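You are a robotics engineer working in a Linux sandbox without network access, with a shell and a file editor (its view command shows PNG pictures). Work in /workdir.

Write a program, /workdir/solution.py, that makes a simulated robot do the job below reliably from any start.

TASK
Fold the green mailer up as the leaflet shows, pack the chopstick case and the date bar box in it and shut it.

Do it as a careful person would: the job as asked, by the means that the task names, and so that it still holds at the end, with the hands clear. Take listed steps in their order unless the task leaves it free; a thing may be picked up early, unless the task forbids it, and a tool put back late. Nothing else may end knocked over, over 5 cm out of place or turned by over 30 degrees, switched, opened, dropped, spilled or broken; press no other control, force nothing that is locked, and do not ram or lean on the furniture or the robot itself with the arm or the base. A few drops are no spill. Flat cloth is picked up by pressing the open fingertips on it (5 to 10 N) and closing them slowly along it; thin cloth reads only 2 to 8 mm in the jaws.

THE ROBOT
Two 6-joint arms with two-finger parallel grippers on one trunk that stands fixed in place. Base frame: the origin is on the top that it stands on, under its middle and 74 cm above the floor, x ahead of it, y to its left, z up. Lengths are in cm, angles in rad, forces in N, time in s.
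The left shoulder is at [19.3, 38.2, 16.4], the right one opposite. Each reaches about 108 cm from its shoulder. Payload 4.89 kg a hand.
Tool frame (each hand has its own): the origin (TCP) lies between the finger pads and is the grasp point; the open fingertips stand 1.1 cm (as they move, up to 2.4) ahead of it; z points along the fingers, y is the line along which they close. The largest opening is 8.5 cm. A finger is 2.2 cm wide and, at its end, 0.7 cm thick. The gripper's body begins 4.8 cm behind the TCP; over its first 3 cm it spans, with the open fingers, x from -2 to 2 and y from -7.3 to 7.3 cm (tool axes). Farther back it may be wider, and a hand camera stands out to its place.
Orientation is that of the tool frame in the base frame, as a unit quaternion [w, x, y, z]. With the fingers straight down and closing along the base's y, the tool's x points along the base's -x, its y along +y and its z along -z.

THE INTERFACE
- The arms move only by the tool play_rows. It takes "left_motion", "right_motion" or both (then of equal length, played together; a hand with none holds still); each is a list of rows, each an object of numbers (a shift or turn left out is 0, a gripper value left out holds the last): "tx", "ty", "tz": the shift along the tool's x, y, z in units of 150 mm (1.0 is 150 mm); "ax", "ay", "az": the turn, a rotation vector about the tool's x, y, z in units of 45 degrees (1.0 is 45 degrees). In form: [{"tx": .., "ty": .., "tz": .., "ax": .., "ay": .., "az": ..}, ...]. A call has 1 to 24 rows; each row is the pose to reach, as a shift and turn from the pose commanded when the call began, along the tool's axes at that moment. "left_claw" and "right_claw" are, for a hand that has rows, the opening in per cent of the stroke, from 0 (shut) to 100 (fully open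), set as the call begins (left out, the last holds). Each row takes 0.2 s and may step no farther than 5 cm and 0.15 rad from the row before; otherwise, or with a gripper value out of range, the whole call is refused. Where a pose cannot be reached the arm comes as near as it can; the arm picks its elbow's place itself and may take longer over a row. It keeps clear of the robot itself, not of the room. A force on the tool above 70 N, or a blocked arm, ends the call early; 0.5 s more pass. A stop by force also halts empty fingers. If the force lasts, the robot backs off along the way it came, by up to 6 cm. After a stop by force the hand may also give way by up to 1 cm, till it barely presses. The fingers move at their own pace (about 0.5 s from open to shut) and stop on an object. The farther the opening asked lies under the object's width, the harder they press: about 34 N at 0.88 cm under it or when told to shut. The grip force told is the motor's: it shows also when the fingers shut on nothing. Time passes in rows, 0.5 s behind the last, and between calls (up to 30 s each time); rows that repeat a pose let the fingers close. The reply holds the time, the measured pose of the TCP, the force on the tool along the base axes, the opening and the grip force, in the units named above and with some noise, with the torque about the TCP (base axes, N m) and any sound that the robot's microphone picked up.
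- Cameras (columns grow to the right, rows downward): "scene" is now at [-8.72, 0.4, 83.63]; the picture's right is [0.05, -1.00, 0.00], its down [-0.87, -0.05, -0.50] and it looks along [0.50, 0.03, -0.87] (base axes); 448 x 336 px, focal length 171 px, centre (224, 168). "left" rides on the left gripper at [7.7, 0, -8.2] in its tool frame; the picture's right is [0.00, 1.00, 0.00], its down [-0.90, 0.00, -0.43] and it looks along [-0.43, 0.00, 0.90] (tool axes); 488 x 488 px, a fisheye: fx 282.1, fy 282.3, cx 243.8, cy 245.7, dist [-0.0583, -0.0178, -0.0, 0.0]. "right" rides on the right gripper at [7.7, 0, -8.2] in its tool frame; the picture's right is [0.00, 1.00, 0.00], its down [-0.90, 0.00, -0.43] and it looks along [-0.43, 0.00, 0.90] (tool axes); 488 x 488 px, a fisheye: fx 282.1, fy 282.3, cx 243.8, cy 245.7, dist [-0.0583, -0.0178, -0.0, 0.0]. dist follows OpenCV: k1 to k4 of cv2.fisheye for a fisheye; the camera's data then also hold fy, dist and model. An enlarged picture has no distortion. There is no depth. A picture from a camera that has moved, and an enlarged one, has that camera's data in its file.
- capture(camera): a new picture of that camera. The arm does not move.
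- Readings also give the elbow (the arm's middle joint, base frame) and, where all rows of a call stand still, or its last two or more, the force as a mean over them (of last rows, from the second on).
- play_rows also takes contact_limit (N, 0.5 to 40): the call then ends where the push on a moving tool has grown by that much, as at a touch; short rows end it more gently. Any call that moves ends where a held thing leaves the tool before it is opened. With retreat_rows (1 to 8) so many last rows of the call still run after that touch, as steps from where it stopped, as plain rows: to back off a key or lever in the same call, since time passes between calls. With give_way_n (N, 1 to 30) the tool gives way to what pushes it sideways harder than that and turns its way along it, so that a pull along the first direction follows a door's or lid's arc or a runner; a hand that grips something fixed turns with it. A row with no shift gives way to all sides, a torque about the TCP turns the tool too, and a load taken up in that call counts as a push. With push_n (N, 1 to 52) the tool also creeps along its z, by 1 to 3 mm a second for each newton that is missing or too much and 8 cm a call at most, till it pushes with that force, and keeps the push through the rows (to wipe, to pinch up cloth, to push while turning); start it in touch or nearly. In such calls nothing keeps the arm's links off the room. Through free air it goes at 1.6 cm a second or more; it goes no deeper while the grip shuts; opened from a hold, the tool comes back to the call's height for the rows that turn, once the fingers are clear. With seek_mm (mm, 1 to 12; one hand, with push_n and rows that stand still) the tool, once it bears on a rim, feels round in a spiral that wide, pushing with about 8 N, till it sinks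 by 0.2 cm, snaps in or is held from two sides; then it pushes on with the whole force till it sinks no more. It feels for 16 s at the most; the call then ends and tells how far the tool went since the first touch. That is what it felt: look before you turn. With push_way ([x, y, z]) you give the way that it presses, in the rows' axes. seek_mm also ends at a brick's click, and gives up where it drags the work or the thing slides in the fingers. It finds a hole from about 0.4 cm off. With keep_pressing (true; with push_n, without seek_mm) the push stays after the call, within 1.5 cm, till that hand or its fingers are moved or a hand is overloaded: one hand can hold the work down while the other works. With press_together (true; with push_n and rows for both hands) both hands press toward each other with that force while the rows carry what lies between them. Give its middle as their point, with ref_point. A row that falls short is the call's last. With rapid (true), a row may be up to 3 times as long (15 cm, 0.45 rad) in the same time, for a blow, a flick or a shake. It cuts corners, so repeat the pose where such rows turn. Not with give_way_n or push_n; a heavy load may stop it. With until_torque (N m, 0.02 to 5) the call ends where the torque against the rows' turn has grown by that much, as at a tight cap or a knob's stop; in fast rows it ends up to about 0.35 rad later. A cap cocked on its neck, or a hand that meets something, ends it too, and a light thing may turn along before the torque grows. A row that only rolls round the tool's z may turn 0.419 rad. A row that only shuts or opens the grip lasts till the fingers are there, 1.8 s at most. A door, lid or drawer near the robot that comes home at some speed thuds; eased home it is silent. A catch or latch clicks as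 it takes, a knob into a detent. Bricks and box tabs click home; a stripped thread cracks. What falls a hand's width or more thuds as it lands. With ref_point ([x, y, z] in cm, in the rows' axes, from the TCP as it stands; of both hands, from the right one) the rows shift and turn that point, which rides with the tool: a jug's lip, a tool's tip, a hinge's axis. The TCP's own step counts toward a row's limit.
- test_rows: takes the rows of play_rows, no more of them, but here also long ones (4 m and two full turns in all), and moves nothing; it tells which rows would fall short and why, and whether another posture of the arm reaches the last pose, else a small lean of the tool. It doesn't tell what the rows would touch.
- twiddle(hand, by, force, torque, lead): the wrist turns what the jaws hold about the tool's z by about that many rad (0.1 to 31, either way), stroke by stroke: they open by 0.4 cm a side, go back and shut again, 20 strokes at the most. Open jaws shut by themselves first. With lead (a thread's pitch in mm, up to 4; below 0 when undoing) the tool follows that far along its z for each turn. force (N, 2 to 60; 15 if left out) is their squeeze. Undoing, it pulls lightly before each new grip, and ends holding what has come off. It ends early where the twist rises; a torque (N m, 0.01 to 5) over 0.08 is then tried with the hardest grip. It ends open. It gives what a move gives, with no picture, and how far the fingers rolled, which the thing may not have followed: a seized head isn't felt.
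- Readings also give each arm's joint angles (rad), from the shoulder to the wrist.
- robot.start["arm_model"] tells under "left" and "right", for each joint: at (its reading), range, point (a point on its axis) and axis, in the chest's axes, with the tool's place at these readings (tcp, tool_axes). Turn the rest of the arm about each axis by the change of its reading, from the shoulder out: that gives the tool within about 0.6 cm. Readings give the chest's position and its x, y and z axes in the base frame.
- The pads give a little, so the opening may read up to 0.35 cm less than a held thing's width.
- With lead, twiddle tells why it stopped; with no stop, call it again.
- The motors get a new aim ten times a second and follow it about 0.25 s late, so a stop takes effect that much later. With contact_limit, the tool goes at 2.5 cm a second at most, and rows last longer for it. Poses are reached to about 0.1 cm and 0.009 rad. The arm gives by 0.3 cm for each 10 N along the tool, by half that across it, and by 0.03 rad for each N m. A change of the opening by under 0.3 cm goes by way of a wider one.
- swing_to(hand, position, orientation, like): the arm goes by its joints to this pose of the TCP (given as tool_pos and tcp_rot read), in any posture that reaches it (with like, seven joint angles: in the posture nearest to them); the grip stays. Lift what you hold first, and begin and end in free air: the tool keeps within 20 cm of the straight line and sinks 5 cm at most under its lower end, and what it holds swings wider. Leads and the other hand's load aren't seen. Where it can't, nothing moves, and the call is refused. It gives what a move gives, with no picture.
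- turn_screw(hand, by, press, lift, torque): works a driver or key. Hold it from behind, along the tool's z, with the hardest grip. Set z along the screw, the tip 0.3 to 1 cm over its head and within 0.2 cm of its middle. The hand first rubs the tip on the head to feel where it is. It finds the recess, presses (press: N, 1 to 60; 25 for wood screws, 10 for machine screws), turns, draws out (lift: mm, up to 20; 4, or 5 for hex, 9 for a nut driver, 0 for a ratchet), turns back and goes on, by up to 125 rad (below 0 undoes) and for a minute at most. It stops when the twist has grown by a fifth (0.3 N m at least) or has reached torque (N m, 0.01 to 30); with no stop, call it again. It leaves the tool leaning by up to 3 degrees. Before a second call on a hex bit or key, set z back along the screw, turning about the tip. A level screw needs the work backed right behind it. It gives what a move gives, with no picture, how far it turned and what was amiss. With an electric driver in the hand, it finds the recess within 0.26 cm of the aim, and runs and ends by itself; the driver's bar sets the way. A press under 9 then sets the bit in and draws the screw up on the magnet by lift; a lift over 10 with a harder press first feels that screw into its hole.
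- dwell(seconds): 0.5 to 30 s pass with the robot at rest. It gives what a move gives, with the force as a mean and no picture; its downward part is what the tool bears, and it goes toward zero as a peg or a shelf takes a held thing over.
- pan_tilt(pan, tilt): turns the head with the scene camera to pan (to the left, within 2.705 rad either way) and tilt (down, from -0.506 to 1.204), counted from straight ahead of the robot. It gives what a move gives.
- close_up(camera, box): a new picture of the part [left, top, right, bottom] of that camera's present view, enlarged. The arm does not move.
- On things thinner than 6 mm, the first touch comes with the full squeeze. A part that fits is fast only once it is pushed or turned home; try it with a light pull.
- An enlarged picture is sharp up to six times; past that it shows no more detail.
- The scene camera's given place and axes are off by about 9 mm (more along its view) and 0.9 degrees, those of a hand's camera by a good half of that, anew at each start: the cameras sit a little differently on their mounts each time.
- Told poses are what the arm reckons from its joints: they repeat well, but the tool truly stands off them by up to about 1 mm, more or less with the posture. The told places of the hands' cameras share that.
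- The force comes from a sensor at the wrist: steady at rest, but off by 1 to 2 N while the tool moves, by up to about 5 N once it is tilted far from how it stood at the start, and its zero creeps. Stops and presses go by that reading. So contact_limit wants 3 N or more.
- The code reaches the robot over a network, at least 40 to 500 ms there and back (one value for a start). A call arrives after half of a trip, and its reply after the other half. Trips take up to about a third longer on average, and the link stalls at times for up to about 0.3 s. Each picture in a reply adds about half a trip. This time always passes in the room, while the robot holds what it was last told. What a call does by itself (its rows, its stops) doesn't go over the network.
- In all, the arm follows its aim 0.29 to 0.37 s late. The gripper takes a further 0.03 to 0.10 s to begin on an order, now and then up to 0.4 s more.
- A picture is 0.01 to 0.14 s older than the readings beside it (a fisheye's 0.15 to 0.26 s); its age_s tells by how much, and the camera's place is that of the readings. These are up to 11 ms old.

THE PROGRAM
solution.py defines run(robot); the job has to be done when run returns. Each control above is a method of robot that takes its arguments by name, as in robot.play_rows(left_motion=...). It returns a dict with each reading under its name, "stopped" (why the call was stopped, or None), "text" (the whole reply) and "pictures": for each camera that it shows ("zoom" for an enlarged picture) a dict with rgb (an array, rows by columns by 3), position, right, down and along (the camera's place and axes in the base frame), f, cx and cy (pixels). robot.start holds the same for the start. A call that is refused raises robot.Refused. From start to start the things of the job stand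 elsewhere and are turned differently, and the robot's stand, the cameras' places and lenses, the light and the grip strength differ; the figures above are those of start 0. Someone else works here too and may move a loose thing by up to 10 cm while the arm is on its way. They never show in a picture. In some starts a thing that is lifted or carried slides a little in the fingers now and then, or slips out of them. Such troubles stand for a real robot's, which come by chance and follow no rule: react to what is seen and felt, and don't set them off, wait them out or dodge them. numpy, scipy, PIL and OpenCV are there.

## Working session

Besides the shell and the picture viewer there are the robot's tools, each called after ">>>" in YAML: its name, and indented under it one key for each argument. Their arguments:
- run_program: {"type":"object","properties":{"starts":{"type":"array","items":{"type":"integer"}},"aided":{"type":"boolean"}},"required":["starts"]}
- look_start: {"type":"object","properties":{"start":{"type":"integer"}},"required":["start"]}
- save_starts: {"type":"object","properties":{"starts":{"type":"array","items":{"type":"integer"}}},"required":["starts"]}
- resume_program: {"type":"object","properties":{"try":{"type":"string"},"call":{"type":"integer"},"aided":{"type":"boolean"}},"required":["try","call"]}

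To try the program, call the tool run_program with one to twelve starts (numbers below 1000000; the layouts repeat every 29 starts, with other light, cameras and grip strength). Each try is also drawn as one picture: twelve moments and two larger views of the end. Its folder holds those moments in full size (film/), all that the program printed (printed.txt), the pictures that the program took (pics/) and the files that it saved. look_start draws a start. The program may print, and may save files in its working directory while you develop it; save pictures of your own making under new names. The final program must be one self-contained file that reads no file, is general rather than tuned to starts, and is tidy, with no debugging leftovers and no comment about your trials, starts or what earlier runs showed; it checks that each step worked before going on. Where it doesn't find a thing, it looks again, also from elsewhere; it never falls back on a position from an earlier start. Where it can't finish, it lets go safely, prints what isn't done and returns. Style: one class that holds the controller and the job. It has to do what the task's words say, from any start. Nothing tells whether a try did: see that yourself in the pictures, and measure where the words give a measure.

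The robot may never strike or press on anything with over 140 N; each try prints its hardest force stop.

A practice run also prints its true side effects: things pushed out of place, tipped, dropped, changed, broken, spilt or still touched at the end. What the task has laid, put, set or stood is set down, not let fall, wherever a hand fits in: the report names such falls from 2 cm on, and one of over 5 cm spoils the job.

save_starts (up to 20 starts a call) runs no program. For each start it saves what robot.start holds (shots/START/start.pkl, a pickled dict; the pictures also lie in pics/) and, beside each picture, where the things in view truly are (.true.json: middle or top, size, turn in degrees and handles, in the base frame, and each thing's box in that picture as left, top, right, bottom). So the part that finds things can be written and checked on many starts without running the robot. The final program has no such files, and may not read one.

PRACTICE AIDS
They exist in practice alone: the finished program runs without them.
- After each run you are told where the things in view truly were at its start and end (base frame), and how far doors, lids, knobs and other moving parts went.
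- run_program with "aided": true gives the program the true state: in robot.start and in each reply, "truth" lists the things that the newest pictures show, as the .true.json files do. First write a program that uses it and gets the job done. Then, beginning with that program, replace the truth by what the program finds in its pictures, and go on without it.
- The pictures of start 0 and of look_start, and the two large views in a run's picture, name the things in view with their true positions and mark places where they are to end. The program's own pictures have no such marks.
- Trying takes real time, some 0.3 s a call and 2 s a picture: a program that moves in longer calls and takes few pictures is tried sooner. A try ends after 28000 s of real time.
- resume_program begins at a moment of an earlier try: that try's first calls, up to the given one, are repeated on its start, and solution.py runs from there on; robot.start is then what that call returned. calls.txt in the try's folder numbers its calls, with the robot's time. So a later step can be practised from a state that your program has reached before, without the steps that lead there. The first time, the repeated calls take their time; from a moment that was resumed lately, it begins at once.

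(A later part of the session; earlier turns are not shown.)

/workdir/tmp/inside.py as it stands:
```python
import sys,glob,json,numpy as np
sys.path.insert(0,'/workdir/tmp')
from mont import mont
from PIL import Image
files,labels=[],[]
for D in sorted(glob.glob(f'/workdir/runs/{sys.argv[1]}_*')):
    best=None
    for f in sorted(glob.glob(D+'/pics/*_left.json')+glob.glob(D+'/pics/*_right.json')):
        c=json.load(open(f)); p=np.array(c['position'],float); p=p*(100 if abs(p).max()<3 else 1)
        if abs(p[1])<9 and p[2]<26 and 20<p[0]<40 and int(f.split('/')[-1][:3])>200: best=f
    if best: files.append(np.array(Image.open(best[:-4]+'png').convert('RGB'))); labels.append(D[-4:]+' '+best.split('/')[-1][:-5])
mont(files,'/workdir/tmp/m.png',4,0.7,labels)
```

>>> run_program:
  starts: [1031,1032,1033,1034,1035,1036,1037,1039,1051,1059,1069,1096]

```text
start 1031: the program ran to its end; ended at 809 s after 392 calls; force stops 0; side effects: none; picture: runs/055_start1031/film.png
truly, at the start (base frame, cm): green mailer middle [21.5, 2.3, 0.2], turned 72.0 degrees; chopstick case middle [13.5, -28.6, 1.0], turned -35.0 degrees; green mailer inside top [21.1, 2.4, 0.3], turned 72.0 degrees; date bar box middle [32.9, 35.9, 1.0], turned 33.0 degrees; green mailer front wall middle [30.8, -0.8, 0.2], turned to 0.0 degrees (shut 90.0, open 0.0); green mailer right front ear middle [34.7, 11.4, 0.2], turned to -0.0 degrees (shut 90.0, open 0.0); green mailer right inner wall middle [28.1, 22.2, 0.2], turned to 0.0 degrees (shut 90.0, open 0.0); green mailer left front ear middle [26.6, -13.0, 0.2], turned to -0.0 degrees (shut 90.0, open 0.0); green mailer right wall top middle [27.0, 18.8, 0.2], turned to 0.0 degrees (shut 90.0, open 0.0); green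 mailer right outer wall middle [25.8, 15.3, 0.2], turned to 0.0 degrees (shut 90.0, open 0.0)
truly, at the end (base frame, cm): green mailer right wall top middle [31.7, 10.2, 6.9], turned to 89.8 degrees (shut 90.0, open 0.0); green mailer left wall top middle [30.2, -9.8, 6.9], turned to 89.8 degrees (shut 90.0, open 0.0); green mailer left front ear middle [33.8, -10.1, 3.4], turned to 89.6 degrees (shut 90.0, open 0.0); green mailer right outer wall middle [31.7, 10.5, 3.5], turned to 89.6 degrees (shut 90.0, open 0.0); green mailer right lid wing middle [31.1, 9.5, 4.1], turned to 88.1 degrees (shut 90.0, open 0.0); green mailer right inner wall middle [31.6, 9.9, 3.6], turned to 90.6 degrees (shut 90.0, open 0.0); green mailer left outer wall middle [30.1, -10.1, 3.5], turned to 89.6 degrees (shut 90.0, open 0.0); green mailer left lid wing middle [29.7, -9.0, 4.1], turned to 88.1 degrees (shut 90.0, open 0.0); green mailer left inner wall middle [30.2, -9.5, 3.6], turned to 90.6 degrees (shut 90.0, open 0.0); green mailer lid middle [30.4, 0.2, 6.6], turned to 95.1 degrees (shut 90.0, open 0.0); green mailer front wall middle [37.4, -0.3, 3.5], turned to 88.5 degrees (shut 90.0, open 0.0); green mailer tuck flap middle [36.8, -0.3, 3.4], turned to 84.1 degrees (shut 90.0, open 0.0); green mailer back wall middle [24.3, 0.7, 3.5], turned to 87.0 degrees (shut 90.0, open 0.0)
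truly, parts that move: green mailer front wall turns from 90 (shut) to 0 (open) degrees: 0 at the start, 0 to 140.3 on the way, 88.5 at the end; green mailer right front ear turns from 90 (shut) to 0 (open) degrees: -0 at the start, -11.2 to 159.3 on the way, 90 at the end; green mailer right inner wall turns from 90 (shut) to 0 (open) degrees: 0 at the start, 0 to 154.2 on the way, 90.6 at the end; green mailer left front ear turns from 90 (shut) to 0 (open) degrees: -0 at the start, -11.2 to 159.7 on the way, 89.6 at the end; green mailer right wall top turns from 90 (shut) to 0 (open) degrees: 0 at the start, -0.1 to 94.7 on the way, 89.8 at the end; green mailer right outer wall turns from 90 (shut) to 0 (open) degrees: 0 at the start, -0.1 to 90.5 on the way, 89.6 at the end; green mailer right back ear turns from 90 (shut) to 0 (open) degrees: 0 at the start, 0 to 158.2 on the way, 89.6 at the end; green mailer left inner wall turns from 90 (shut) to 0 (open) degrees: 0 at the start, 0 to 154.2 on the way, 90.6 at the end

start 1032: the program ran to its end; ended at 868 s after 471 calls; force stops 1, the hardest at 70 N; side effects: none; picture: runs/055_start1032/film.png
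truly, at the start (base frame, cm): green mailer middle [28.4, -8.7, 0.2], turned 64.0 degrees; chopstick case middle [18.8, -42.3, 1.0], turned 93.0 degrees; green mailer inside top [28.0, -8.5, 0.3], turned 64.0 degrees; date bar box middle [3.2, 21.0, 1.0], turned -24.0 degrees; green mailer right front ear middle [42.6, -1.3, 0.2], turned to -0.0 degrees (shut 90.0, open 0.0); green mailer right wall top middle [36.0, 7.0, 0.2], turned to 0.0 degrees (shut 90.0, open 0.0); green mailer right inner wall middle [37.5, 10.2, 0.2], turned to 0.0 degrees (shut 90.0, open 0.0); green mailer right outer wall middle [34.3, 3.7, 0.2], turned to 0.0 degrees (shut 90.0, open 0.0); green mailer front wall middle [37.1, -12.9, 0.2], turned to 0.0 degrees (shut 90.0, open 0.0); green mailer right back ear middle [25.3, 7.1, 0.2], turned to 0.0 degrees (shut 90.0, open 0.0); green mailer back wall middle [19.6, -4.4, 0.2], turned to -0.0 degrees (shut 90.0, open 0.0); green mailer left front ear middle [31.4, -24.4, 0.2], turned to -0.0 degrees (shut 90.0, open 0.0); green mailer right lid wing middle [16.0, 10.4, 0.2], turned to 0.0 degrees (shut 90.0, open 0.0)
truly, at the end (base frame, cm): green mailer right wall top middle [36.2, 10.1, 6.8], turned to 91.1 degrees (shut 90.0, open 0.0); green mailer left wall top middle [35.1, -9.9, 6.8], turned to 91.1 degrees (shut 90.0, open 0.0); green mailer right outer wall middle [36.2, 10.4, 3.5], turned to 89.6 degrees (shut 90.0, open 0.0); green mailer right lid wing middle [36.0, 9.3, 4.1], turned to 88.1 degrees (shut 90.0, open 0.0); green mailer right inner wall middle [36.2, 9.7, 3.5], turned to 89.2 degrees (shut 90.0, open 0.0); green mailer left outer wall middle [35.1, -10.3, 3.5], turned to 89.6 degrees (shut 90.0,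 open 0.0); green mailer left lid wing middle [34.9, -9.2, 4.1], turned to 88.1 degrees (shut 90.0, open 0.0); green mailer left inner wall middle [35.1, -9.6, 3.5], turned to 89.3 degrees (shut 90.0, open 0.0); green mailer lid middle [35.5, 0.1, 6.6], turned to 92.3 degrees (shut 90.0, open 0.0); green mailer front wall middle [42.2, -0.3, 3.5], turned to 88.1 degrees (shut 90.0, open 0.0); green mailer tuck flap middle [41.7, -0.3, 3.4], turned to 87.2 degrees (shut 90.0, open 0.0); green mailer back wall middle [29.3, 0.4, 3.5], turned to 89.8 degrees (shut 90.0, open 0.0)
truly, parts that move: green mailer right front ear turns from 90 (shut) to 0 (open) degrees: -0 at the start, -10 to 160.1 on the way, 89.6 at the end; green mailer right wall top turns from 90 (shut) to 0 (open) degrees: 0 at the start, 0 to 96.7 on the way, 91.1 at the end; green mailer right inner wall turns from 90 (shut) to 0 (open) degrees: 0 at the start, 0 to 154.2 on the way, 89.2 at the end; green mailer right outer wall turns from 90 (shut) to 0 (open) degrees: 0 at the start, -0.1 to 90.5 on the way, 89.6 at the end; green mailer front wall turns from 90 (shut) to 0 (open) degrees: 0 at the start, 0 to 139.8 on the way, 88.1 at the end; green mailer right back ear turns from 90 (shut) to 0 (open) degrees: 0 at the start, 0 to 158 on the way, 89.5 at the end; green mailer back wall turns from 90 (shut) to 0 (open) degrees: -0 at the start, -0 to 125.8 on the way, 89.8 at the end; green mailer left front ear turns from 90 (shut) to 0 (open) degrees: -0 at the start, -10 to 158.6 on the way, 89.5 at the end
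Starting a step again: a move of the right hand was cut short

start 1033: the program ran to its end; ended at 872 s after 400 calls; force stops 0; side effects: none; picture: runs/055_start1033/film.png
truly, at the start (base frame, cm): green mailer middle [28.6, -6.3, 0.2], turned 125.0 degrees; chopstick case middle [34.0, -60.1, 1.0], turned 35.0 degrees; green mailer inside top [28.2, -6.5, 0.3], turned 125.0 degrees; date bar box middle [14.2, 24.2, 1.0], turned 177.0 degrees; green mailer left front ear middle [43.8, -11.3, 0.2], turned to -0.0 degrees (shut 90.0, open 0.0); green mailer front wall middle [36.6, -0.7, 0.2], turned to 0.0 degrees (shut 90.0, open 0.0); green mailer left outer wall middle [36.4, -17.5, 0.2], turned to 0.0 degrees (shut 90.0, open 0.0); green mailer left wall top middle [38.5, -20.5, 0.2], turned to 0.0 degrees (shut 90.0, open 0.0); green mailer left inner wall middle [40.6, -23.5, 0.2], turned to 0.0 degrees (shut 90.0, open 0.0); green mailer right front ear middle [29.1, 9.8, 0.2], turned to -0.0 degrees (shut 90.0, open 0.0)
truly, at the end (base frame, cm): green mailer right wall top middle [36.7, 10.0, 6.9], turned to 89.6 degrees (shut 90.0, open 0.0); green mailer left wall top middle [36.0, -10.0, 6.9], turned to 89.8 degrees (shut 90.0, open 0.0); green mailer right outer wall middle [36.8, 10.3, 3.5], turned to 89.6 degrees (shut 90.0, open 0.0); green mailer right lid wing middle [36.3, 9.3, 4.1], turned to 88.1 degrees (shut 90.0, open 0.0); green mailer right inner wall middle [36.7, 9.7, 3.6], turned to 90.8 degrees (shut 90.0, open 0.0); green mailer left outer wall middle [36.0, -10.3, 3.5], turned to 89.6 degrees (shut 90.0, open 0.0); green mailer left lid wing middle [35.6, -9.3, 4.1], turned to 88.1 degrees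 (shut 90.0, open 0.0); green mailer left inner wall middle [36.0, -9.7, 3.6], turned to 90.6 degrees (shut 90.0, open 0.0); green mailer lid middle [36.0, 0.0, 6.6], turned to 94.0 degrees (shut 90.0, open 0.0); green mailer front wall middle [42.7, -0.2, 3.5], turned to 90.1 degrees (shut 90.0, open 0.0); green mailer tuck flap middle [42.3, -0.2, 3.4], turned to 85.3 degrees (shut 90.0, open 0.0); green mailer back wall middle [29.9, 0.2, 3.5], turned to 88.1 degrees (shut 90.0, open 0.0)
truly, parts that move: green mailer left front ear turns from 90 (shut) to 0 (open) degrees: -0 at the start, -10.9 to 158.7 on the way, 89.9 at the end; green mailer front wall turns from 90 (shut) to 0 (open) degrees: 0 at the start, 0 to 140.2 on the way, 90.1 at the end; green mailer left outer wall turns from 90 (shut) to 0 (open) degrees: 0 at the start, -0.1 to 90.4 on the way, 89.6 at the end; green mailer left wall top turns from 90 (shut) to 0 (open) degrees: 0 at the start, -0.3 to 95.1 on the way, 89.8 at the end; green mailer left inner wall turns from 90 (shut) to 0 (open) degrees: 0 at the start, 0 to 154.2 on the way, 90.6 at the end; green mailer right front ear turns from 90 (shut) to 0 (open) degrees: -0 at the start, -10.9 to 159.1 on the way, 89.6 at the end; green mailer left back ear turns from 90 (shut) to 0 (open) degrees: 0 at the start, 0 to 150.4 on the way, 89.6 at the end; green mailer left lid wing turns from 90 (shut) to 0 (open) degrees: 0 at the start, -3.5 to 96.5 on the way, 88.1 at the end

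start 1034: the program ran to its end; ended at 762 s after 439 calls; force stops 0; side effects: none; picture: runs/055_start1034/film.png
truly, at the start (base frame, cm): green mailer middle [25.3, 6.0, 0.2], turned 96.0 degrees; chopstick case middle [22.1, -34.4, 1.0], turned 121.0 degrees; green mailer inside top [24.9, 6.0, 0.3], turned 96.0 degrees; date bar box middle [6.5, 26.5, 1.0], turned -160.0 degrees; green mailer left front ear middle [36.3, -5.8, 0.2], turned to -0.0 degrees (shut 90.0, open 0.0)
truly, at the end (base frame, cm): green mailer right wall top middle [30.8, 10.1, 6.8], turned to 91.1 degrees (shut 90.0, open 0.0); green mailer left wall top middle [30.4, -10.0, 6.8], turned to 91.1 degrees (shut 90.0, open 0.0); green mailer right outer wall middle [30.8, 10.4, 3.5], turned to 89.6 degrees (shut 90.0, open 0.0); green mailer left outer wall middle [30.4, -10.3, 3.5], turned to 89.6 degrees (shut 90.0, open 0.0); green mailer right lid wing middle [30.6, 9.3, 4.1], turned to 88.1 degrees (shut 90.0, open 0.0); green mailer left lid wing middle [30.2, -9.2, 4.1], turned to 88.1 degrees (shut 90.0, open 0.0); green mailer right inner wall middle [30.8, 9.8, 3.5], turned to 89.3 degrees (shut 90.0, open 0.0); green mailer left inner wall middle [30.5, -9.6, 3.5], turned to 89.3 degrees (shut 90.0, open 0.0); green mailer lid middle [30.4, 0.1, 6.6], turned to 92.6 degrees (shut 90.0, open 0.0); green mailer front wall middle [37.1, -0.1, 3.5], turned to 89.3 degrees (shut 90.0, open 0.0); green mailer tuck flap middle [36.7, 0.0, 3.4], turned to 86.8 degrees (shut 90.0, open 0.0); green mailer back wall middle [24.2, 0.2, 3.5], turned to 89.5 degrees (shut 90.0, open 0.0)
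truly, parts that move: green mailer left front ear turns from 90 (shut) to 0 (open) degrees: -0 at the start, -10.2 to 159.1 on the way, 89.6 at the end; green mailer right front ear turns from 90 (shut) to 0 (open) degrees: -0 at the start, -10.2 to 158.6 on the way, 89.6 at the end; green mailer right inner wall turns from 90 (shut) to 0 (open) degrees: 0 at the start, 0 to 154.2 on the way, 89.3 at the end; green mailer right wall top turns from 90 (shut) to 0 (open) degrees: 0 at the start, 0 to 96.8 on the way, 91.1 at the end; green mailer right outer wall turns from 90 (shut) to 0 (open) degrees: 0 at the start, -0.1 to 90.5 on the way, 89.6 at the end; green mailer left inner wall turns from 90 (shut) to 0 (open) degrees: 0 at the start, 0 to 154.2 on the way, 89.3 at the end; green mailer left wall top turns from 90 (shut) to 0 (open) degrees: 0 at the start, -0.2 to 96.8 on the way, 91.1 at the end; green mailer front wall turns from 90 (shut) to 0 (open) degrees: 0 at the start, 0 to 139.9 on the way, 89.3 at the end

start 1035: the program ran to its end; ended at 802 s after 458 calls; force stops 0; side effects: none; picture: runs/055_start1035/film.png
truly, at the start (base frame, cm): green mailer middle [23.8, 7.0, 0.2], turned 107.0 degrees; chopstick case middle [1.2, -23.1, 1.0], turned -142.0 degrees; green mailer inside top [23.4, 6.9, 0.3], turned 107.0 degrees; date bar box middle [20.3, 39.0, 1.0], turned 98.0 degrees; green mailer left front ear middle [36.7, -2.5, 0.2], turned to -0.0 degrees (shut 90.0, open 0.0); green mailer front wall middle [33.1, 9.8, 0.2], turned to 0.0 degrees (shut 90.0, open 0.0); green mailer left outer wall middle [27.8, -6.1, 0.2], turned to 0.0 degrees (shut 90.0, open 0.0); green mailer left wall top middle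 [28.9, -9.6, 0.2], turned to 0.0 degrees (shut 90.0, open 0.0); green mailer left inner wall middle [29.9, -13.1, 0.2], turned to 0.0 degrees (shut 90.0, open 0.0); green mailer right front ear middle [29.3, 22.1, 0.2], turned to -0.0 degrees (shut 90.0, open 0.0); green mailer left back ear middle [18.3, -8.1, 0.2], turned to 0.0 degrees (shut 90.0, open 0.0); green mailer back wall middle [14.5, 4.2, 0.2], turned to -0.0 degrees (shut 90.0, open 0.0); green mailer right outer wall middle [19.8, 20.1, 0.2], turned to 0.0 degrees (shut 90.0, open 0.0); green mailer right wall top middle [18.7, 23.7, 0.2], turned to 0.0 degrees (shut 90.0, open 0.0)
truly, at the end (base frame, cm): green mailer right wall top middle [32.3, 10.0, 6.9], turned to 90.1 degrees (shut 90.0, open 0.0); green mailer left wall top middle [31.1, -10.0, 6.9], turned to 90.2 degrees (shut 90.0, open 0.0); green mailer right outer wall middle [32.3, 10.4, 3.5], turned to 89.6 degrees (shut 90.0, open 0.0); green mailer right lid wing middle [31.8, 9.3, 4.1], turned to 88.1 degrees (shut 90.0, open 0.0); green mailer right inner wall middle [32.3, 9.7, 3.6], turned to 90.2 degrees (shut 90.0, open 0.0); green mailer left outer wall middle [31.1, -10.3, 3.5], turned to 89.6 degrees (shut 90.0, open 0.0); green mailer left lid wing middle [30.7, -9.2, 4.1], turned to 88.1 degrees (shut 90.0, open 0.0); green mailer left inner wall middle [31.1, -9.6, 3.6], turned to 90.2 degrees (shut 90.0, open 0.0); green mailer lid middle [31.3, 0.1, 6.6], turned to 94.3 degrees (shut 90.0, open 0.0); green mailer front wall middle [38.1, -0.3, 3.5], turned to 89.2 degrees (shut 90.0, open 0.0); green mailer tuck flap middle [37.6, -0.3, 3.4], turned to 84.9 degrees (shut 90.0, open 0.0); green mailer back wall middle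 [25.2, 0.4, 3.5], turned to 87.8 degrees (shut 90.0, open 0.0)
truly, parts that move: green mailer left front ear turns from 90 (shut) to 0 (open) degrees: -0 at the start, -10.9 to 160.3 on the way, 89.7 at the end; green mailer front wall turns from 90 (shut) to 0 (open) degrees: 0 at the start, 0 to 140.2 on the way, 89.2 at the end; green mailer left outer wall turns from 90 (shut) to 0 (open) degrees: 0 at the start, -0.1 to 90.5 on the way, 89.6 at the end; green mailer left wall top turns from 90 (shut) to 0 (open) degrees: 0 at the start, 0 to 95.2 on the way, 90.2 at the end; green mailer left inner wall turns from 90 (shut) to 0 (open) degrees: 0 at the start, 0 to 154.2 on the way, 90.2 at the end; green mailer right front ear turns from 90 (shut) to 0 (open) degrees: -0 at the start, -10.9 to 158 on the way, 89.5 at the end; green mailer left back ear turns from 90 (shut) to 0 (open) degrees: 0 at the start, 0 to 152.3 on the way, 89.5 at the end; green mailer back wall turns from 90 (shut) to 0 (open) degrees: -0 at the start, -0 to 125.5 on the way, 87.8 at the end

start 1036: the program ran to its end; ended at 829 s after 388 calls; force stops 0; side effects: none; picture: runs/055_start1036/film.png
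truly, at the start (base frame, cm): green mailer middle [26.3, 6.7, 0.2], turned 76.0 degrees; chopstick case middle [3.9, -20.8, 1.0], turned -32.0 degrees; green mailer inside top [25.9, 6.8, 0.3], turned 76.0 degrees; date bar box middle [24.3, 36.4, 1.0], turned -160.0 degrees; green mailer left front ear middle [32.4, -8.2, 0.2], turned to -0.0 degrees (shut 90.0, open 0.0); green mailer front wall middle [35.7, 4.3, 0.2], turned to 0.0 degrees (shut 90.0, open 0.0); green mailer right front ear middle [38.7, 16.8, 0.2], turned to -0.0 degrees (shut 90.0, open 0.0); green mailer left outer wall middle [22.9, -6.6, 0.2], turned to 0.0 degrees (shut 90.0, open 0.0); green mailer left wall top middle [22.0, -10.2, 0.2], turned to 0.0 degrees (shut 90.0, open 0.0); green mailer left inner wall middle [21.1, -13.7, 0.2], turned to 0.0 degrees (shut 90.0, open 0.0)
truly, at the end (base frame, cm): green mailer right wall top middle [34.0, 10.3, 6.8], turned to 91.3 degrees (shut 90.0, open 0.0); green mailer left wall top middle [31.9, -9.6, 6.8], turned to 91.2 degrees (shut 90.0, open 0.0); green mailer right outer wall middle [34.0, 10.7, 3.5], turned to 89.6 degrees (shut 90.0, open 0.0); green mailer right lid wing middle [33.7, 9.6, 4.1], turned to 88.1 degrees (shut 90.0, open 0.0); green mailer right inner wall middle [33.9, 10.0, 3.5], turned to 89.1 degrees (shut 90.0, open 0.0); green mailer left outer wall middle [31.9, -9.9, 3.5], turned to 89.6 degrees (shut 90.0, open 0.0); green mailer left lid wing middle [31.8, -8.8, 4.1], turned to 88.1 degrees (shut 90.0, open 0.0); green mailer left inner wall middle [31.9, -9.3, 3.5], turned to 89.2 degrees (shut 90.0, open 0.0); green mailer lid middle [32.7, 0.4, 6.6], turned to 92.5 degrees (shut 90.0, open 0.0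); green mailer front wall middle [39.5, -0.3, 3.5], turned to 86.7 degrees (shut 90.0, open 0.0); green mailer tuck flap middle [39.0, -0.2, 3.4], turned to 86.9 degrees (shut 90.0, open 0.0); green mailer back wall middle [26.5, 1.0, 3.5], turned to 89.6 degrees (shut 90.0, open 0.0)
truly, parts that move: green mailer left front ear turns from 90 (shut) to 0 (open) degrees: -0 at the start, -11.4 to 159.3 on the way, 89.5 at the end; green mailer front wall turns from 90 (shut) to 0 (open) degrees: 0 at the start, 0 to 140.4 on the way, 86.7 at the end; green mailer right front ear turns from 90 (shut) to 0 (open) degrees: -0 at the start, -11.4 to 159.2 on the way, 89.5 at the end; green mailer left outer wall turns from 90 (shut) to 0 (open) degrees: 0 at the start, -0.1 to 90.5 on the way, 89.6 at the end; green mailer left wall top turns from 90 (shut) to 0 (open) degrees: 0 at the start, -0.1 to 97 on the way, 91.2 at the end; green mailer left inner wall turns from 90 (shut) to 0 (open) degrees: 0 at the start, 0 to 154.2 on the way, 89.2 at the end; green mailer right inner wall turns from 90 (shut) to 0 (open) degrees: 0 at the start, 0 to 154.2 on the way, 89.1 at the end; green mailer right wall top turns from 90 (shut) to 0 (open) degrees: 0 at the start, -0.1 to 97 on the way, 91.3 at the end

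start 1037: the program ran to its end; ended at 861 s after 486 calls; force stops 0; side effects: none; picture: runs/055_start1037/film.png
truly, at the start (base frame, cm): green mailer middle [25.7, -3.5, 0.2], turned 67.0 degrees; chopstick case middle [34.0, -40.0, 1.0], turned -105.0 degrees; green mailer inside top [25.4, -3.3, 0.3], turned 67.0 degrees; date bar box middle [14.2, 26.4, 1.0], turned 20.0 degrees; green mailer right front ear middle [39.6, 4.7, 0.2], turned to -0.0 degrees (shut 90.0, open 0.0); green mailer right inner wall middle [33.8, 15.9, 0.2], turned to 0.0 degrees (shut 90.0, open 0.0); green mailer right wall top middle [32.4, 12.6, 0.2], turned to 0.0 degrees (shut 90.0, open 0.0); green mailer right outer wall middle [31.0, 9.2, 0.2], turned to 0.0 degrees (shut 90.0, open 0.0); green mailer front wall middle [34.7, -7.2, 0.2], turned to 0.0 degrees (shut 90.0, open 0.0); green mailer right back ear middle [21.8, 12.1, 0.2], turned to 0.0 degrees (shut 90.0, open 0.0)
truly, at the end (base frame, cm): green mailer right wall top middle [34.9, 10.1, 6.8], turned to 91.1 degrees (shut 90.0, open 0.0); green mailer left wall top middle [33.7, -9.9, 6.8], turned to 91.0 degrees (shut 90.0, open 0.0); green mailer right outer wall middle [34.9, 10.4, 3.5], turned to 89.6 degrees (shut 90.0, open 0.0); green mailer right lid wing middle [34.4, 9.4, 4.1], turned to 88.1 degrees (shut 90.0, open 0.0); green mailer right inner wall middle [34.8, 9.7, 3.5], turned to 89.2 degrees (shut 90.0, open 0.0); green mailer left outer wall middle [33.7, -10.3, 3.5], turned to 89.6 degrees (shut 90.0, open 0.0); green mailer left lid wing middle [33.3, -9.2, 4.1], turned to 88.1 degrees (shut 90.0, open 0.0); green mailer left inner wall middle [33.7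, -9.6, 3.5], turned to 89.4 degrees (shut 90.0, open 0.0); green mailer lid middle [33.8, 0.1, 6.6], turned to 94.7 degrees (shut 90.0, open 0.0); green mailer front wall middle [40.7, -0.3, 3.5], turned to 89.7 degrees (shut 90.0, open 0.0); green mailer tuck flap middle [40.2, -0.3, 3.4], turned to 84.6 degrees (shut 90.0, open 0.0); green mailer back wall middle [27.7, 0.4, 3.5], turned to 87.4 degrees (shut 90.0, open 0.0)
truly, parts that move: green mailer right front ear turns from 90 (shut) to 0 (open) degrees: -0 at the start, -12.2 to 159.4 on the way, 89.5 at the end; green mailer right inner wall turns from 90 (shut) to 0 (open) degrees: 0 at the start, 0 to 154.2 on the way, 89.2 at the end; green mailer right wall top turns from 90 (shut) to 0 (open) degrees: 0 at the start, -0.1 to 96 on the way, 91.1 at the end; green mailer right outer wall turns from 90 (shut) to 0 (open) degrees: 0 at the start, -0.1 to 90.4 on the way, 89.6 at the end; green mailer front wall turns from 90 (shut) to 0 (open) degrees: 0 at the start, 0 to 140.8 on the way, 89.7 at the end; green mailer right back ear turns from 90 (shut) to 0 (open) degrees: 0 at the start, 0 to 150.4 on the way, 89.5 at the end; green mailer left front ear turns from 90 (shut) to 0 (open) degrees: -0 at the start, -12.2 to 160 on the way, 89.5 at the end; green mailer left wall top turns from 90 (shut) to 0 (open) degrees: 0 at the start, -0.1 to 96 on the way, 91 at the end
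Starting a step again: the date bar box has slipped out of the jaws

start 1039: the program ran to its end; ended at 756 s after 395 calls; force stops 0; side effects: none; picture: runs/055_start1039/film.png
truly, at the start (base frame, cm): green mailer middle [24.5, 3.3, 0.2], turned 106.0 degrees; chopstick case middle [18.0, -32.3, 1.0], turned -108.0 degrees; green mailer inside top [24.1, 3.2, 0.3], turned 106.0 degrees; date bar box middle [22.3, 44.1, 1.0], turned 2.0 degrees; green mailer left front ear middle [37.3, -6.3, 0.2], turned to -0.0 degrees (shut 90.0, open 0.0); green mailer front wall middle [33.8, 6.0, 0.2], turned to 0.0 degrees (shut 90.0, open 0.0); green mailer left wall top middle [29.4, -13.4, 0.2], turned to 0.0 degrees (shut 90.0, open 0.0); green mailer left inner wall middle [30.4, -16.9, 0.2], turned to 0.0 degrees (shut 90.0, open 0.0); green mailer left outer wall middle [28.3, -9.8, 0.2], turned to 0.0 degrees (shut 90.0, open 0.0)
truly, at the end (base frame, cm): green mailer right wall top middle [32.2, 10.1, 6.9], turned to 90.9 degrees (shut 90.0, open 0.0); green mailer left wall top middle [31.2, -9.9, 6.8], turned to 91.1 degrees (shut 90.0, open 0.0); green mailer right outer wall middle [32.3, 10.4, 3.5], turned to 89.6 degrees (shut 90.0, open 0.0); green mailer right lid wing middle [32.0, 9.3, 4.1], turned to 88.1 degrees (shut 90.0, open 0.0); green mailer right inner wall middle [32.2, 9.7, 3.5], turned to 89.5 degrees (shut 90.0, open 0.0); green mailer left outer wall middle [31.2, -10.3, 3.5], turned to 89.6 degrees (shut 90.0, open 0.0); green mailer left lid wing middle [31.0, -9.2, 4.1], turned to 88.1 degrees (shut 90.0, open 0.0); green mailer left inner wall middle [31.2, -9.6, 3.5], turned to 89.3 degrees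 (shut 90.0, open 0.0); green mailer lid middle [31.5, 0.1, 6.6], turned to 92.6 degrees (shut 90.0, open 0.0); green mailer front wall middle [38.2, -0.3, 3.5], turned to 88.6 degrees (shut 90.0, open 0.0); green mailer tuck flap middle [37.8, -0.3, 3.4], turned to 86.8 degrees (shut 90.0, open 0.0); green mailer back wall middle [25.3, 0.4, 3.5], turned to 89.5 degrees (shut 90.0, open 0.0)
truly, parts that move: green mailer left front ear turns from 90 (shut) to 0 (open) degrees: -0 at the start, -10.2 to 159.2 on the way, 89.5 at the end; green mailer front wall turns from 90 (shut) to 0 (open) degrees: 0 at the start, 0 to 139.9 on the way, 88.6 at the end; green mailer left wall top turns from 90 (shut) to 0 (open) degrees: 0 at the start, -0.1 to 96.8 on the way, 91.1 at the end; green mailer left inner wall turns from 90 (shut) to 0 (open) degrees: 0 at the start, 0 to 154.2 on the way, 89.3 at the end; green mailer left outer wall turns from 90 (shut) to 0 (open) degrees: 0 at the start, -0.1 to 90.4 on the way, 89.6 at the end; green mailer right front ear turns from 90 (shut) to 0 (open) degrees: -0 at the start, -10.2 to 159.2 on the way, 89.5 at the end; green mailer right inner wall turns from 90 (shut) to 0 (open) degrees: 0 at the start, 0 to 154.2 on the way, 89.5 at the end; green mailer right wall top turns from 90 (shut) to 0 (open) degrees: 0 at the start, -0.1 to 96.9 on the way, 90.9 at the end

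start 1051: the program ran to its end; ended at 904 s after 463 calls; force stops 1, the hardest at 70 N; side effects: none; picture: runs/055_start1051/film.png
truly, at the start (base frame, cm): green mailer middle [21.1, -7.8, 0.2], turned 55.0 degrees; chopstick case middle [27.0, -36.6, 1.0], turned 98.0 degrees; green mailer inside top [20.7, -7.6, 0.3], turned 55.0 degrees; date bar box middle [1.9, 28.1, 1.0], turned 3.0 degrees
truly, at the end (base frame, cm): green mailer right wall top middle [32.0, 10.0, 6.9], turned to 89.8 degrees (shut 90.0, open 0.0); green mailer left wall top middle [31.0, -10.0, 6.9], turned to 89.9 degrees (shut 90.0, open 0.0); green mailer right outer wall middle [32.0, 10.4, 3.5], turned to 89.6 degrees (shut 90.0, open 0.0); green mailer right lid wing middle [31.6, 9.3, 4.1], turned to 88.1 degrees (shut 90.0, open 0.0); green mailer right inner wall middle [32.0, 9.7, 3.6], turned to 90.6 degrees (shut 90.0, open 0.0); green mailer left outer wall middle [30.9, -10.3, 3.5], turned to 89.6 degrees (shut 90.0, open 0.0); green mailer left lid wing middle [30.6, -9.2, 4.1], turned to 88.1 degrees (shut 90.0, open 0.0); green mailer left inner wall middle [31.0, -9.6, 3.6], turned to 90.5 degrees (shut 90.0, open 0.0); green mailer lid middle [31.1, 0.1, 6.6], turned to 93.9 degrees (shut 90.0, open 0.0); green mailer front wall middle [37.9, -0.3, 3.5], turned to 89.3 degrees (shut 90.0, open 0.0); green mailer back wall middle [25.0, 0.4, 3.5], turned to 88.1 degrees (shut 90.0, open 0.0)
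truly, parts that move: green mailer front wall turns from 90 (shut) to 0 (open) degrees: 0 at the start, 0 to 140 on the way, 89.3 at the end; green mailer left front ear turns from 90 (shut) to 0 (open) degrees: -0 at the start, -10.4 to 158.7 on the way, 89.5 at the end; green mailer right inner wall turns from 90 (shut) to 0 (open) degrees: 0 at the start, 0 to 154.2 on the way, 90.6 at the end; green mailer right wall top turns from 90 (shut) to 0 (open) degrees: 0 at the start, -0.1 to 95.1 on the way, 89.8 at the end; green mailer right front ear turns from 90 (shut) to 0 (open) degrees: -0 at the start, -10.4 to 159.2 on the way, 89.5 at the end; green mailer right outer wall turns from 90 (shut) to 0 (open) degrees: 0 at the start, -0.1 to 90.5 on the way, 89.6 at the end; green mailer right back ear turns from 90 (shut) to 0 (open) degrees: 0 at the start, 0 to 158.8 on the way, 89.6 at the end; green mailer left outer wall turns from 90 (shut) to 0 (open) degrees: 0 at the start, -0.1 to 90.4 on the way, 89.6 at the end
Starting a step again: a move of the left hand was cut short

start 1059: the program ran to its end; ended at 851 s after 467 calls; force stops 0; side effects: none; picture: runs/055_start1059/film.png
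truly, at the start (base frame, cm): green mailer middle [10.0, -17.4, 0.2], turned -99.0 degrees; chopstick case middle [23.6, 12.8, 1.0], turned -168.0 degrees; green mailer inside top [10.4, -17.4, 0.3], turned -99.0 degrees; date bar box middle [19.9, -43.7, 1.0], turned 68.0 degrees; leaflet middle [53.7, -24.9, 13.3], turned -94.0 degrees; green mailer left lid wing middle [31.1, -8.9, 0.2], turned to 0.0 degrees (shut 90.0, open 0.0); green mailer tuck flap middle [38.3, -21.9, 0.2], turned to -0.0 degrees (shut 90.0, open 0.0); green mailer left back ear middle [21.6, -6.2, 0.2], turned to 0.0 degrees (shut 90.0, open 0.0); green mailer lid middle [29.1, -20.4, 0.2], turned to -0.0 degrees (shut 90.0, open 0.0); green mailer back wall middle [19.7, -18.9, 0.2], turned to -0.0 degrees (shut 90.0, open 0.0); lid middle [57.5, -111.0, 10.7], turned -102.0 degrees; green mailer left inner wall middle [13.3, 3.4, 0.2], turned to 0.0 degrees (shut 90.0, open 0.0)
truly, at the end (base frame, cm): green mailer left wall top middle [29.1, -10.1, 6.9], turned to 89.7 degrees (shut 90.0, open 0.0); green mailer right wall top middle [28.3, 10.0, 6.9], turned to 89.7 degrees (shut 90.0, open 0.0); green mailer left outer wall middle [29.1, -10.4, 3.5], turned to 89.6 degrees (shut 90.0, open 0.0); green mailer left lid wing middle [28.7, -9.3, 4.1], turned to 88.1 degrees (shut 90.0, open 0.0); green mailer left inner wall middle [29.1, -9.7, 3.6], turned to 90.7 degrees (shut 90.0, open 0.0); green mailer right outer wall middle [28.2, 10.3, 3.5], turned to 89.6 degrees (shut 90.0, open 0.0); green mailer right lid wing middle [27.9, 9.2, 4.1], turned to 88.1 degrees (shut 90.0, open 0.0); green mailer right inner wall middle [28.3, 9.6, 3.6], turned to 90.6 degrees (shut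 90.0, open 0.0); leaflet middle [53.7, -24.9, 13.3], turned -94.0 degrees; green mailer lid middle [28.3, -0.1, 6.6], turned to 94.1 degrees (shut 90.0, open 0.0); green mailer front wall middle [35.1, 0.2, 3.5], turned to 89.8 degrees (shut 90.0, open 0.0); green mailer back wall middle [22.2, -0.3, 3.5], turned to 88.0 degrees (shut 90.0, open 0.0); mug middle [57.5, 37.0, 4.8], turned -102.0 degrees
truly, parts that move: green mailer left lid wing turns from 90 (shut) to 0 (open) degrees: 0 at the start, -3.6 to 95.2 on the way, 88.1 at the end; green mailer tuck flap turns from 90 (shut) to 0 (open) degrees: -0 at the start, -0.4 to 106 on the way, 85.2 at the end; green mailer left back ear turns from 90 (shut) to 0 (open) degrees: 0 at the start, 0 to 159 on the way, 89.6 at the end; green mailer lid turns from 90 (shut) to 0 (open) degrees: -0 at the start, -0.6 to 96.4 on the way, 94.1 at the end; green mailer back wall turns from 90 (shut) to 0 (open) degrees: -0 at the start, -0.2 to 126.1 on the way, 88 at the end; green mailer left inner wall turns from 90 (shut) to 0 (open) degrees: 0 at the start, -0.1 to 154.2 on the way, 90.7 at the end; green mailer right lid wing turns from 90 (shut) to 0 (open) degrees: 0 at the start, -3.6 to 97.5 on the way, 88.1 at the end; green mailer right back ear turns from 90 (shut) to 0 (open) degrees: 0 at the start, 0 to 149.4 on the way, 89.6 at the end

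start 1069: the program ran to its end; ended at 958 s after 456 calls; force stops 0; side effects: none; picture: runs/055_start1069/film.png
truly, at the start (base frame, cm): green mailer middle [12.1, 18.0, 0.2], turned -99.0 degrees; chopstick case middle [28.0, 48.7, 1.0], turned 2.0 degrees; green mailer inside top [12.4, 18.0, 0.3], turned -99.0 degrees; date bar box middle [28.9, -9.3, 1.0], turned -10.0 degrees; leaflet middle [54.8, 12.0, 13.3], turned -92.0 degrees; green mailer tuck flap middle [40.3, 13.6, 0.2], turned to -0.0 degrees (shut 90.0, open 0.0); green mailer right lid wing middle [29.4, 3.5, 0.2], turned to 0.0 degrees (shut 90.0, open 0.0); green mailer lid middle [31.2, 15.0, 0.2], turned to -0.0 degrees (shut 90.0, open 0.0); green mailer left lid wing middle [33.1, 26.6, 0.2], turned to 0.0 degrees (shut 90.0, open 0.0); green mailer right back ear middle [19.6, 3.8, 0.2], turned to 0.0 degrees (shut 90.0, open 0.0); green mailer back wall middle [21.7, 16.5, 0.2], turned to -0.0 degrees (shut 90.0, open 0.0)
truly, at the end (base frame, cm): green mailer right wall top middle [28.9, 10.0, 6.9], turned to 89.4 degrees (shut 90.0, open 0.0); green mailer left wall top middle [28.3, -10.0, 6.9], turned to 89.5 degrees (shut 90.0, open 0.0); green mailer right outer wall middle [28.9, 10.4, 3.5], turned to 89.6 degrees (shut 90.0, open 0.0); green mailer right lid wing middle [28.5, 9.3, 4.1], turned to 88.1 degrees (shut 90.0, open 0.0); green mailer left outer wall middle [28.3, -10.3, 3.5], turned to 89.6 degrees (shut 90.0, open 0.0); green mailer right inner wall middle [28.9, 9.7, 3.6], turned to 91.0 degrees (shut 90.0, open 0.0); green mailer left lid wing middle [27.9, -9.2, 4.1], turned to 88.1 degrees (shut 90.0, open 0.0); green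 mailer left inner wall middle [28.3, -9.7, 3.6], turned to 90.9 degrees (shut 90.0, open 0.0); leaflet middle [54.8, 12.0, 13.3], turned -92.0 degrees; green mailer lid middle [28.2, 0.0, 6.6], turned to 93.9 degrees (shut 90.0, open 0.0); green mailer front wall middle [35.0, -0.2, 3.5], turned to 89.7 degrees (shut 90.0, open 0.0); green mailer tuck flap middle [34.6, -0.1, 3.4], turned to 85.5 degrees (shut 90.0, open 0.0); green mailer back wall middle [22.1, 0.2, 3.5], turned to 88.2 degrees (shut 90.0, open 0.0); chocolate bar middle [57.5, -41.0, 0.7], turned -78.0 degrees
truly, parts that move: green mailer tuck flap turns from 90 (shut) to 0 (open) degrees: -0 at the start, -0.2 to 107.2 on the way, 85.5 at the end; green mailer right lid wing turns from 90 (shut) to 0 (open) degrees: 0 at the start, -3.3 to 95.6 on the way, 88.1 at the end; green mailer lid turns from 90 (shut) to 0 (open) degrees: -0 at the start, -0.8 to 96.5 on the way, 93.9 at the end; green mailer left lid wing turns from 90 (shut) to 0 (open) degrees: 0 at the start, -3.3 to 95.8 on the way, 88.1 at the end; green mailer right back ear turns from 90 (shut) to 0 (open) degrees: 0 at the start, 0 to 151.2 on the way, 89.5 at the end; green mailer back wall turns from 90 (shut) to 0 (open) degrees: -0 at the start, -0 to 125.3 on the way, 88.2 at the end; green mailer left back ear turns from 90 (shut) to 0 (open) degrees: 0 at the start, 0 to 149.7 on the way, 89.6 at the end; green mailer left wall top turns from 90 (shut) to 0 (open) degrees: 0 at the start, -0.3 to 95 on the way, 89.5 at the end

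start 1096: the program ran to its end; ended at 859 s after 463 calls; force stops 0; side effects: none; picture: runs/055_start1096/film.png
truly, at the start (base frame, cm): green mailer middle [11.6, -23.3, 0.2], turned -94.0 degrees; chopstick case middle [20.2, 17.4, 1.0], turned 71.0 degrees; green mailer inside top [12.0, -23.4, 0.3], turned -94.0 degrees; date bar box middle [25.2, -52.0, 1.0], turned 32.0 degrees; leaflet middle [55.1, -20.4, 13.3], turned -89.0 degrees; green mailer left lid wing middle [31.8, -13.1, 0.2], turned to 0.0 degrees (shut 90.0, open 0.0); green mailer tuck flap middle [40.1, -25.4, 0.2], turned to -0.0 degrees (shut 90.0, open 0.0); lid middle [57.5, -111.0, 10.7], turned -102.0 degrees
truly, at the end (base frame, cm): green mailer left wall top middle [29.6, -10.2, 6.9], turned to 90.3 degrees (shut 90.0, open 0.0); green mailer right wall top middle [27.8, 9.8, 6.9], turned to 90.3 degrees (shut 90.0, open 0.0); green mailer left outer wall middle [29.6, -10.5, 3.5], turned to 89.6 degrees (shut 90.0, open 0.0); green mailer left lid wing middle [29.0, -9.5, 4.1], turned to 88.1 degrees (shut 90.0, open 0.0); green mailer left inner wall middle [29.5, -9.9, 3.5], turned to 90.1 degrees (shut 90.0, open 0.0); green mailer right outer wall middle [27.7, 10.1, 3.5], turned to 89.6 degrees (shut 90.0, open 0.0); green mailer right inner wall middle [27.8, 9.5, 3.5], turned to 90.1 degrees (shut 90.0, open 0.0); green mailer right lid wing middle [27.3, 9.0, 4.1], turned to 88.1 degrees (shut 90.0, open 0.0); leaflet middle [55.1, -20.4, 13.3], turned -89.0 degrees; green mailer front wall middle [35.1, 0.4, 3.5], turned to 89.1 degrees (shut 90.0, open 0.0); green mailer lid middle [28.2, -0.2, 6.6], turned to 95.1 degrees (shut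 90.0, open 0.0); green mailer tuck flap middle [34.5, 0.3, 3.4], turned to 84.1 degrees (shut 90.0, open 0.0); green mailer back wall middle [22.1, -0.8, 3.5], turned to 87.0 degrees (shut 90.0, open 0.0); mug middle [57.5, 37.0, 4.8], turned -102.0 degrees
truly, parts that move: green mailer left lid wing turns from 90 (shut) to 0 (open) degrees: 0 at the start, -3.2 to 96.4 on the way, 88.1 at the end; green mailer tuck flap turns from 90 (shut) to 0 (open) degrees: -0 at the start, -1 to 107.5 on the way, 84.1 at the end; green mailer lid turns from 90 (shut) to 0 (open) degrees: -0 at the start, -0.4 to 96.3 on the way, 95.1 at the end; green mailer right lid wing turns from 90 (shut) to 0 (open) degrees: 0 at the start, -3.2 to 96 on the way, 88.1 at the end; green mailer back wall turns from 90 (shut) to 0 (open) degrees: -0 at the start, -0 to 125.8 on the way, 87 at the end; green mailer right back ear turns from 90 (shut) to 0 (open) degrees: 0 at the start, 0 to 150.9 on the way, 89.6 at the end; green mailer left back ear turns from 90 (shut) to 0 (open) degrees: 0 at the start, 0 to 158.2 on the way, 89.6 at the end; green mailer right outer wall turns from 90 (shut) to 0 (open) degrees: 0 at the start, -0.1 to 90.4 on the way, 89.6 at the end
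```

```bash
cd /workdir && cmp solution.py tmp/final_055.py && echo same && python3 tmp/inside.py 055 && ls runs | grep ^055 && cat tmp/mont.py | head -30
```

```text
same
055_start1031
055_start1032
055_start1033
055_start1034
055_start1035
055_start1036
055_start1037
055_start1039
055_start1051
055_start1059
055_start1069
055_start1096
import sys, numpy as np
from PIL import Image, ImageDraw
def mont(files, out, cols, scale=1.0, labels=None):
    ims=[Image.open(f).convert('RGB') if isinstance(f,str) else Image.fromarray(f) for f in files]
    ims=[i.resize((int(i.width*scale),int(i.height*scale)),Image.LANCZOS) for i in ims]
    w=max(i.width for i in ims);h=max(i.height for i in ims)
    rows=(len(ims)+cols-1)//cols
    M=Image.new('RGB',(w*cols,h*rows))
    d=ImageDraw.Draw(M)
    for k,i in enumerate(ims):
        M.paste(i,((k%cols)*w,(k//cols)*h))
        d.text(((k%cols)*w+3,(k//cols)*h+3),labels[k] if labels else (files[k][-28:] if isinstance(files[k],str) else str(k)),fill=(255,255,0))
    M.save(out)
if __name__=='__main__':
    mont(sys.argv[4:],sys.argv[1],int(sys.argv[2]),float(sys.argv[3]))
```

View /workdir/tmp/m.png

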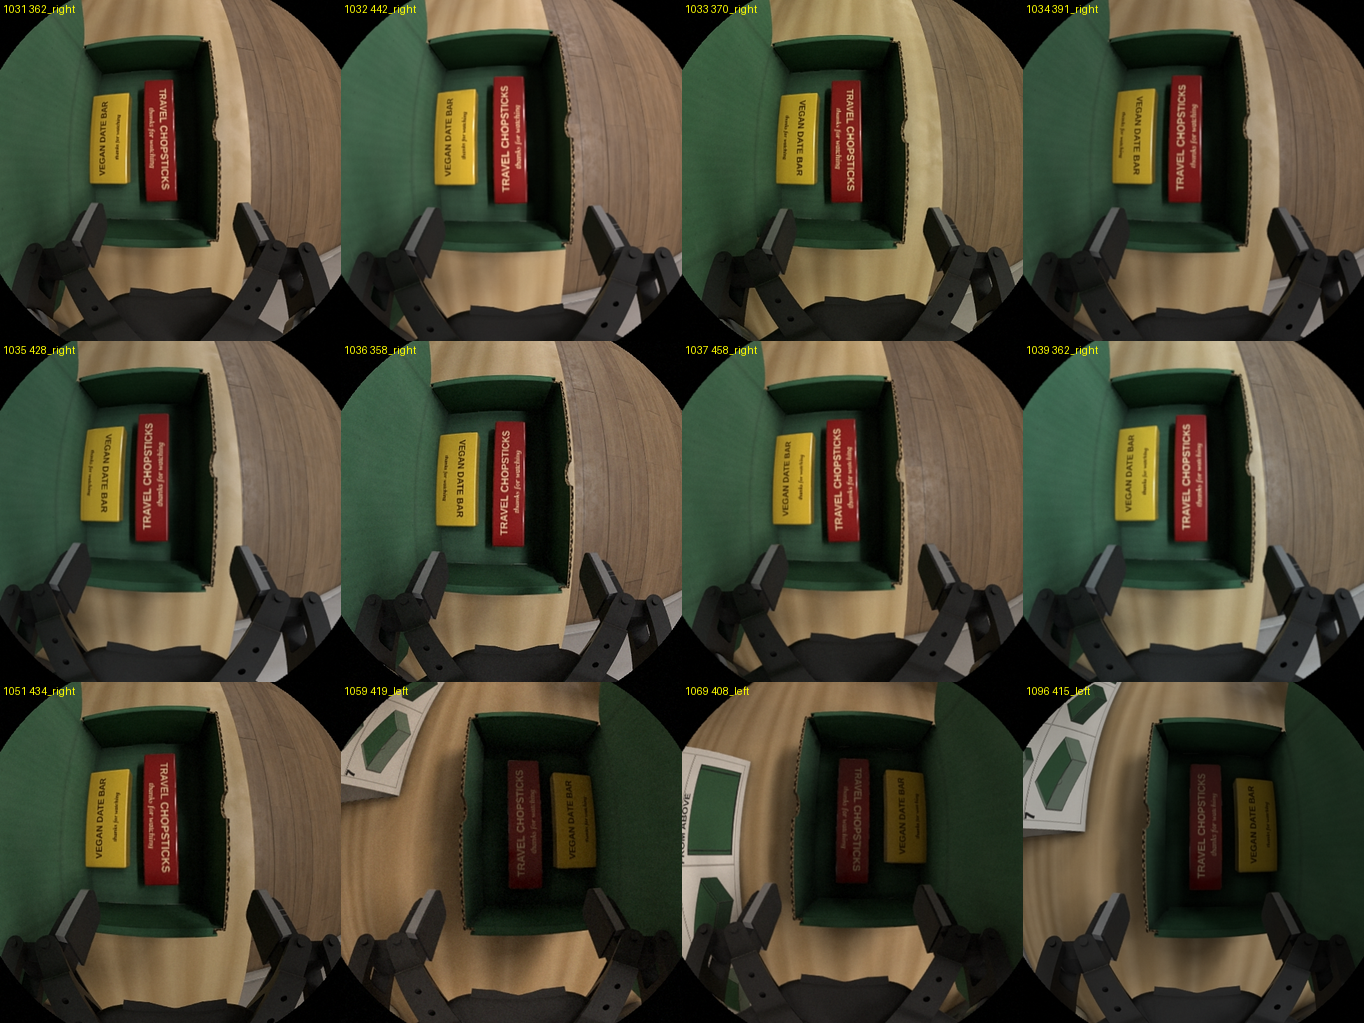

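```bash
cd /workdir && for s in 1032 1051; do echo == $s; cat runs/055_start$s/printed.txt; ls runs/055_start$s; grep -n -i "stop\|force" runs/055_start$s/calls.txt | head -20; head -5 runs/055_start$s/calls.txt; done
```

```text
== 1032
Starting a step again: a move of the right hand was cut short
calls.txt
film
film.png
pics
printed.txt
solution.py
1 3.2 s play_rows
2 4.5 s pan_tilt
3 7.8 s play_rows
4 7.9 s capture
5 8.2 s capture
== 1051
Starting a step again: a move of the left hand was cut short
calls.txt
film
film.png
pics
printed.txt
solution.py
1 3.4 s play_rows
2 4.7 s pan_tilt
3 8.0 s play_rows
4 8.3 s capture
5 8.8 s capture
```

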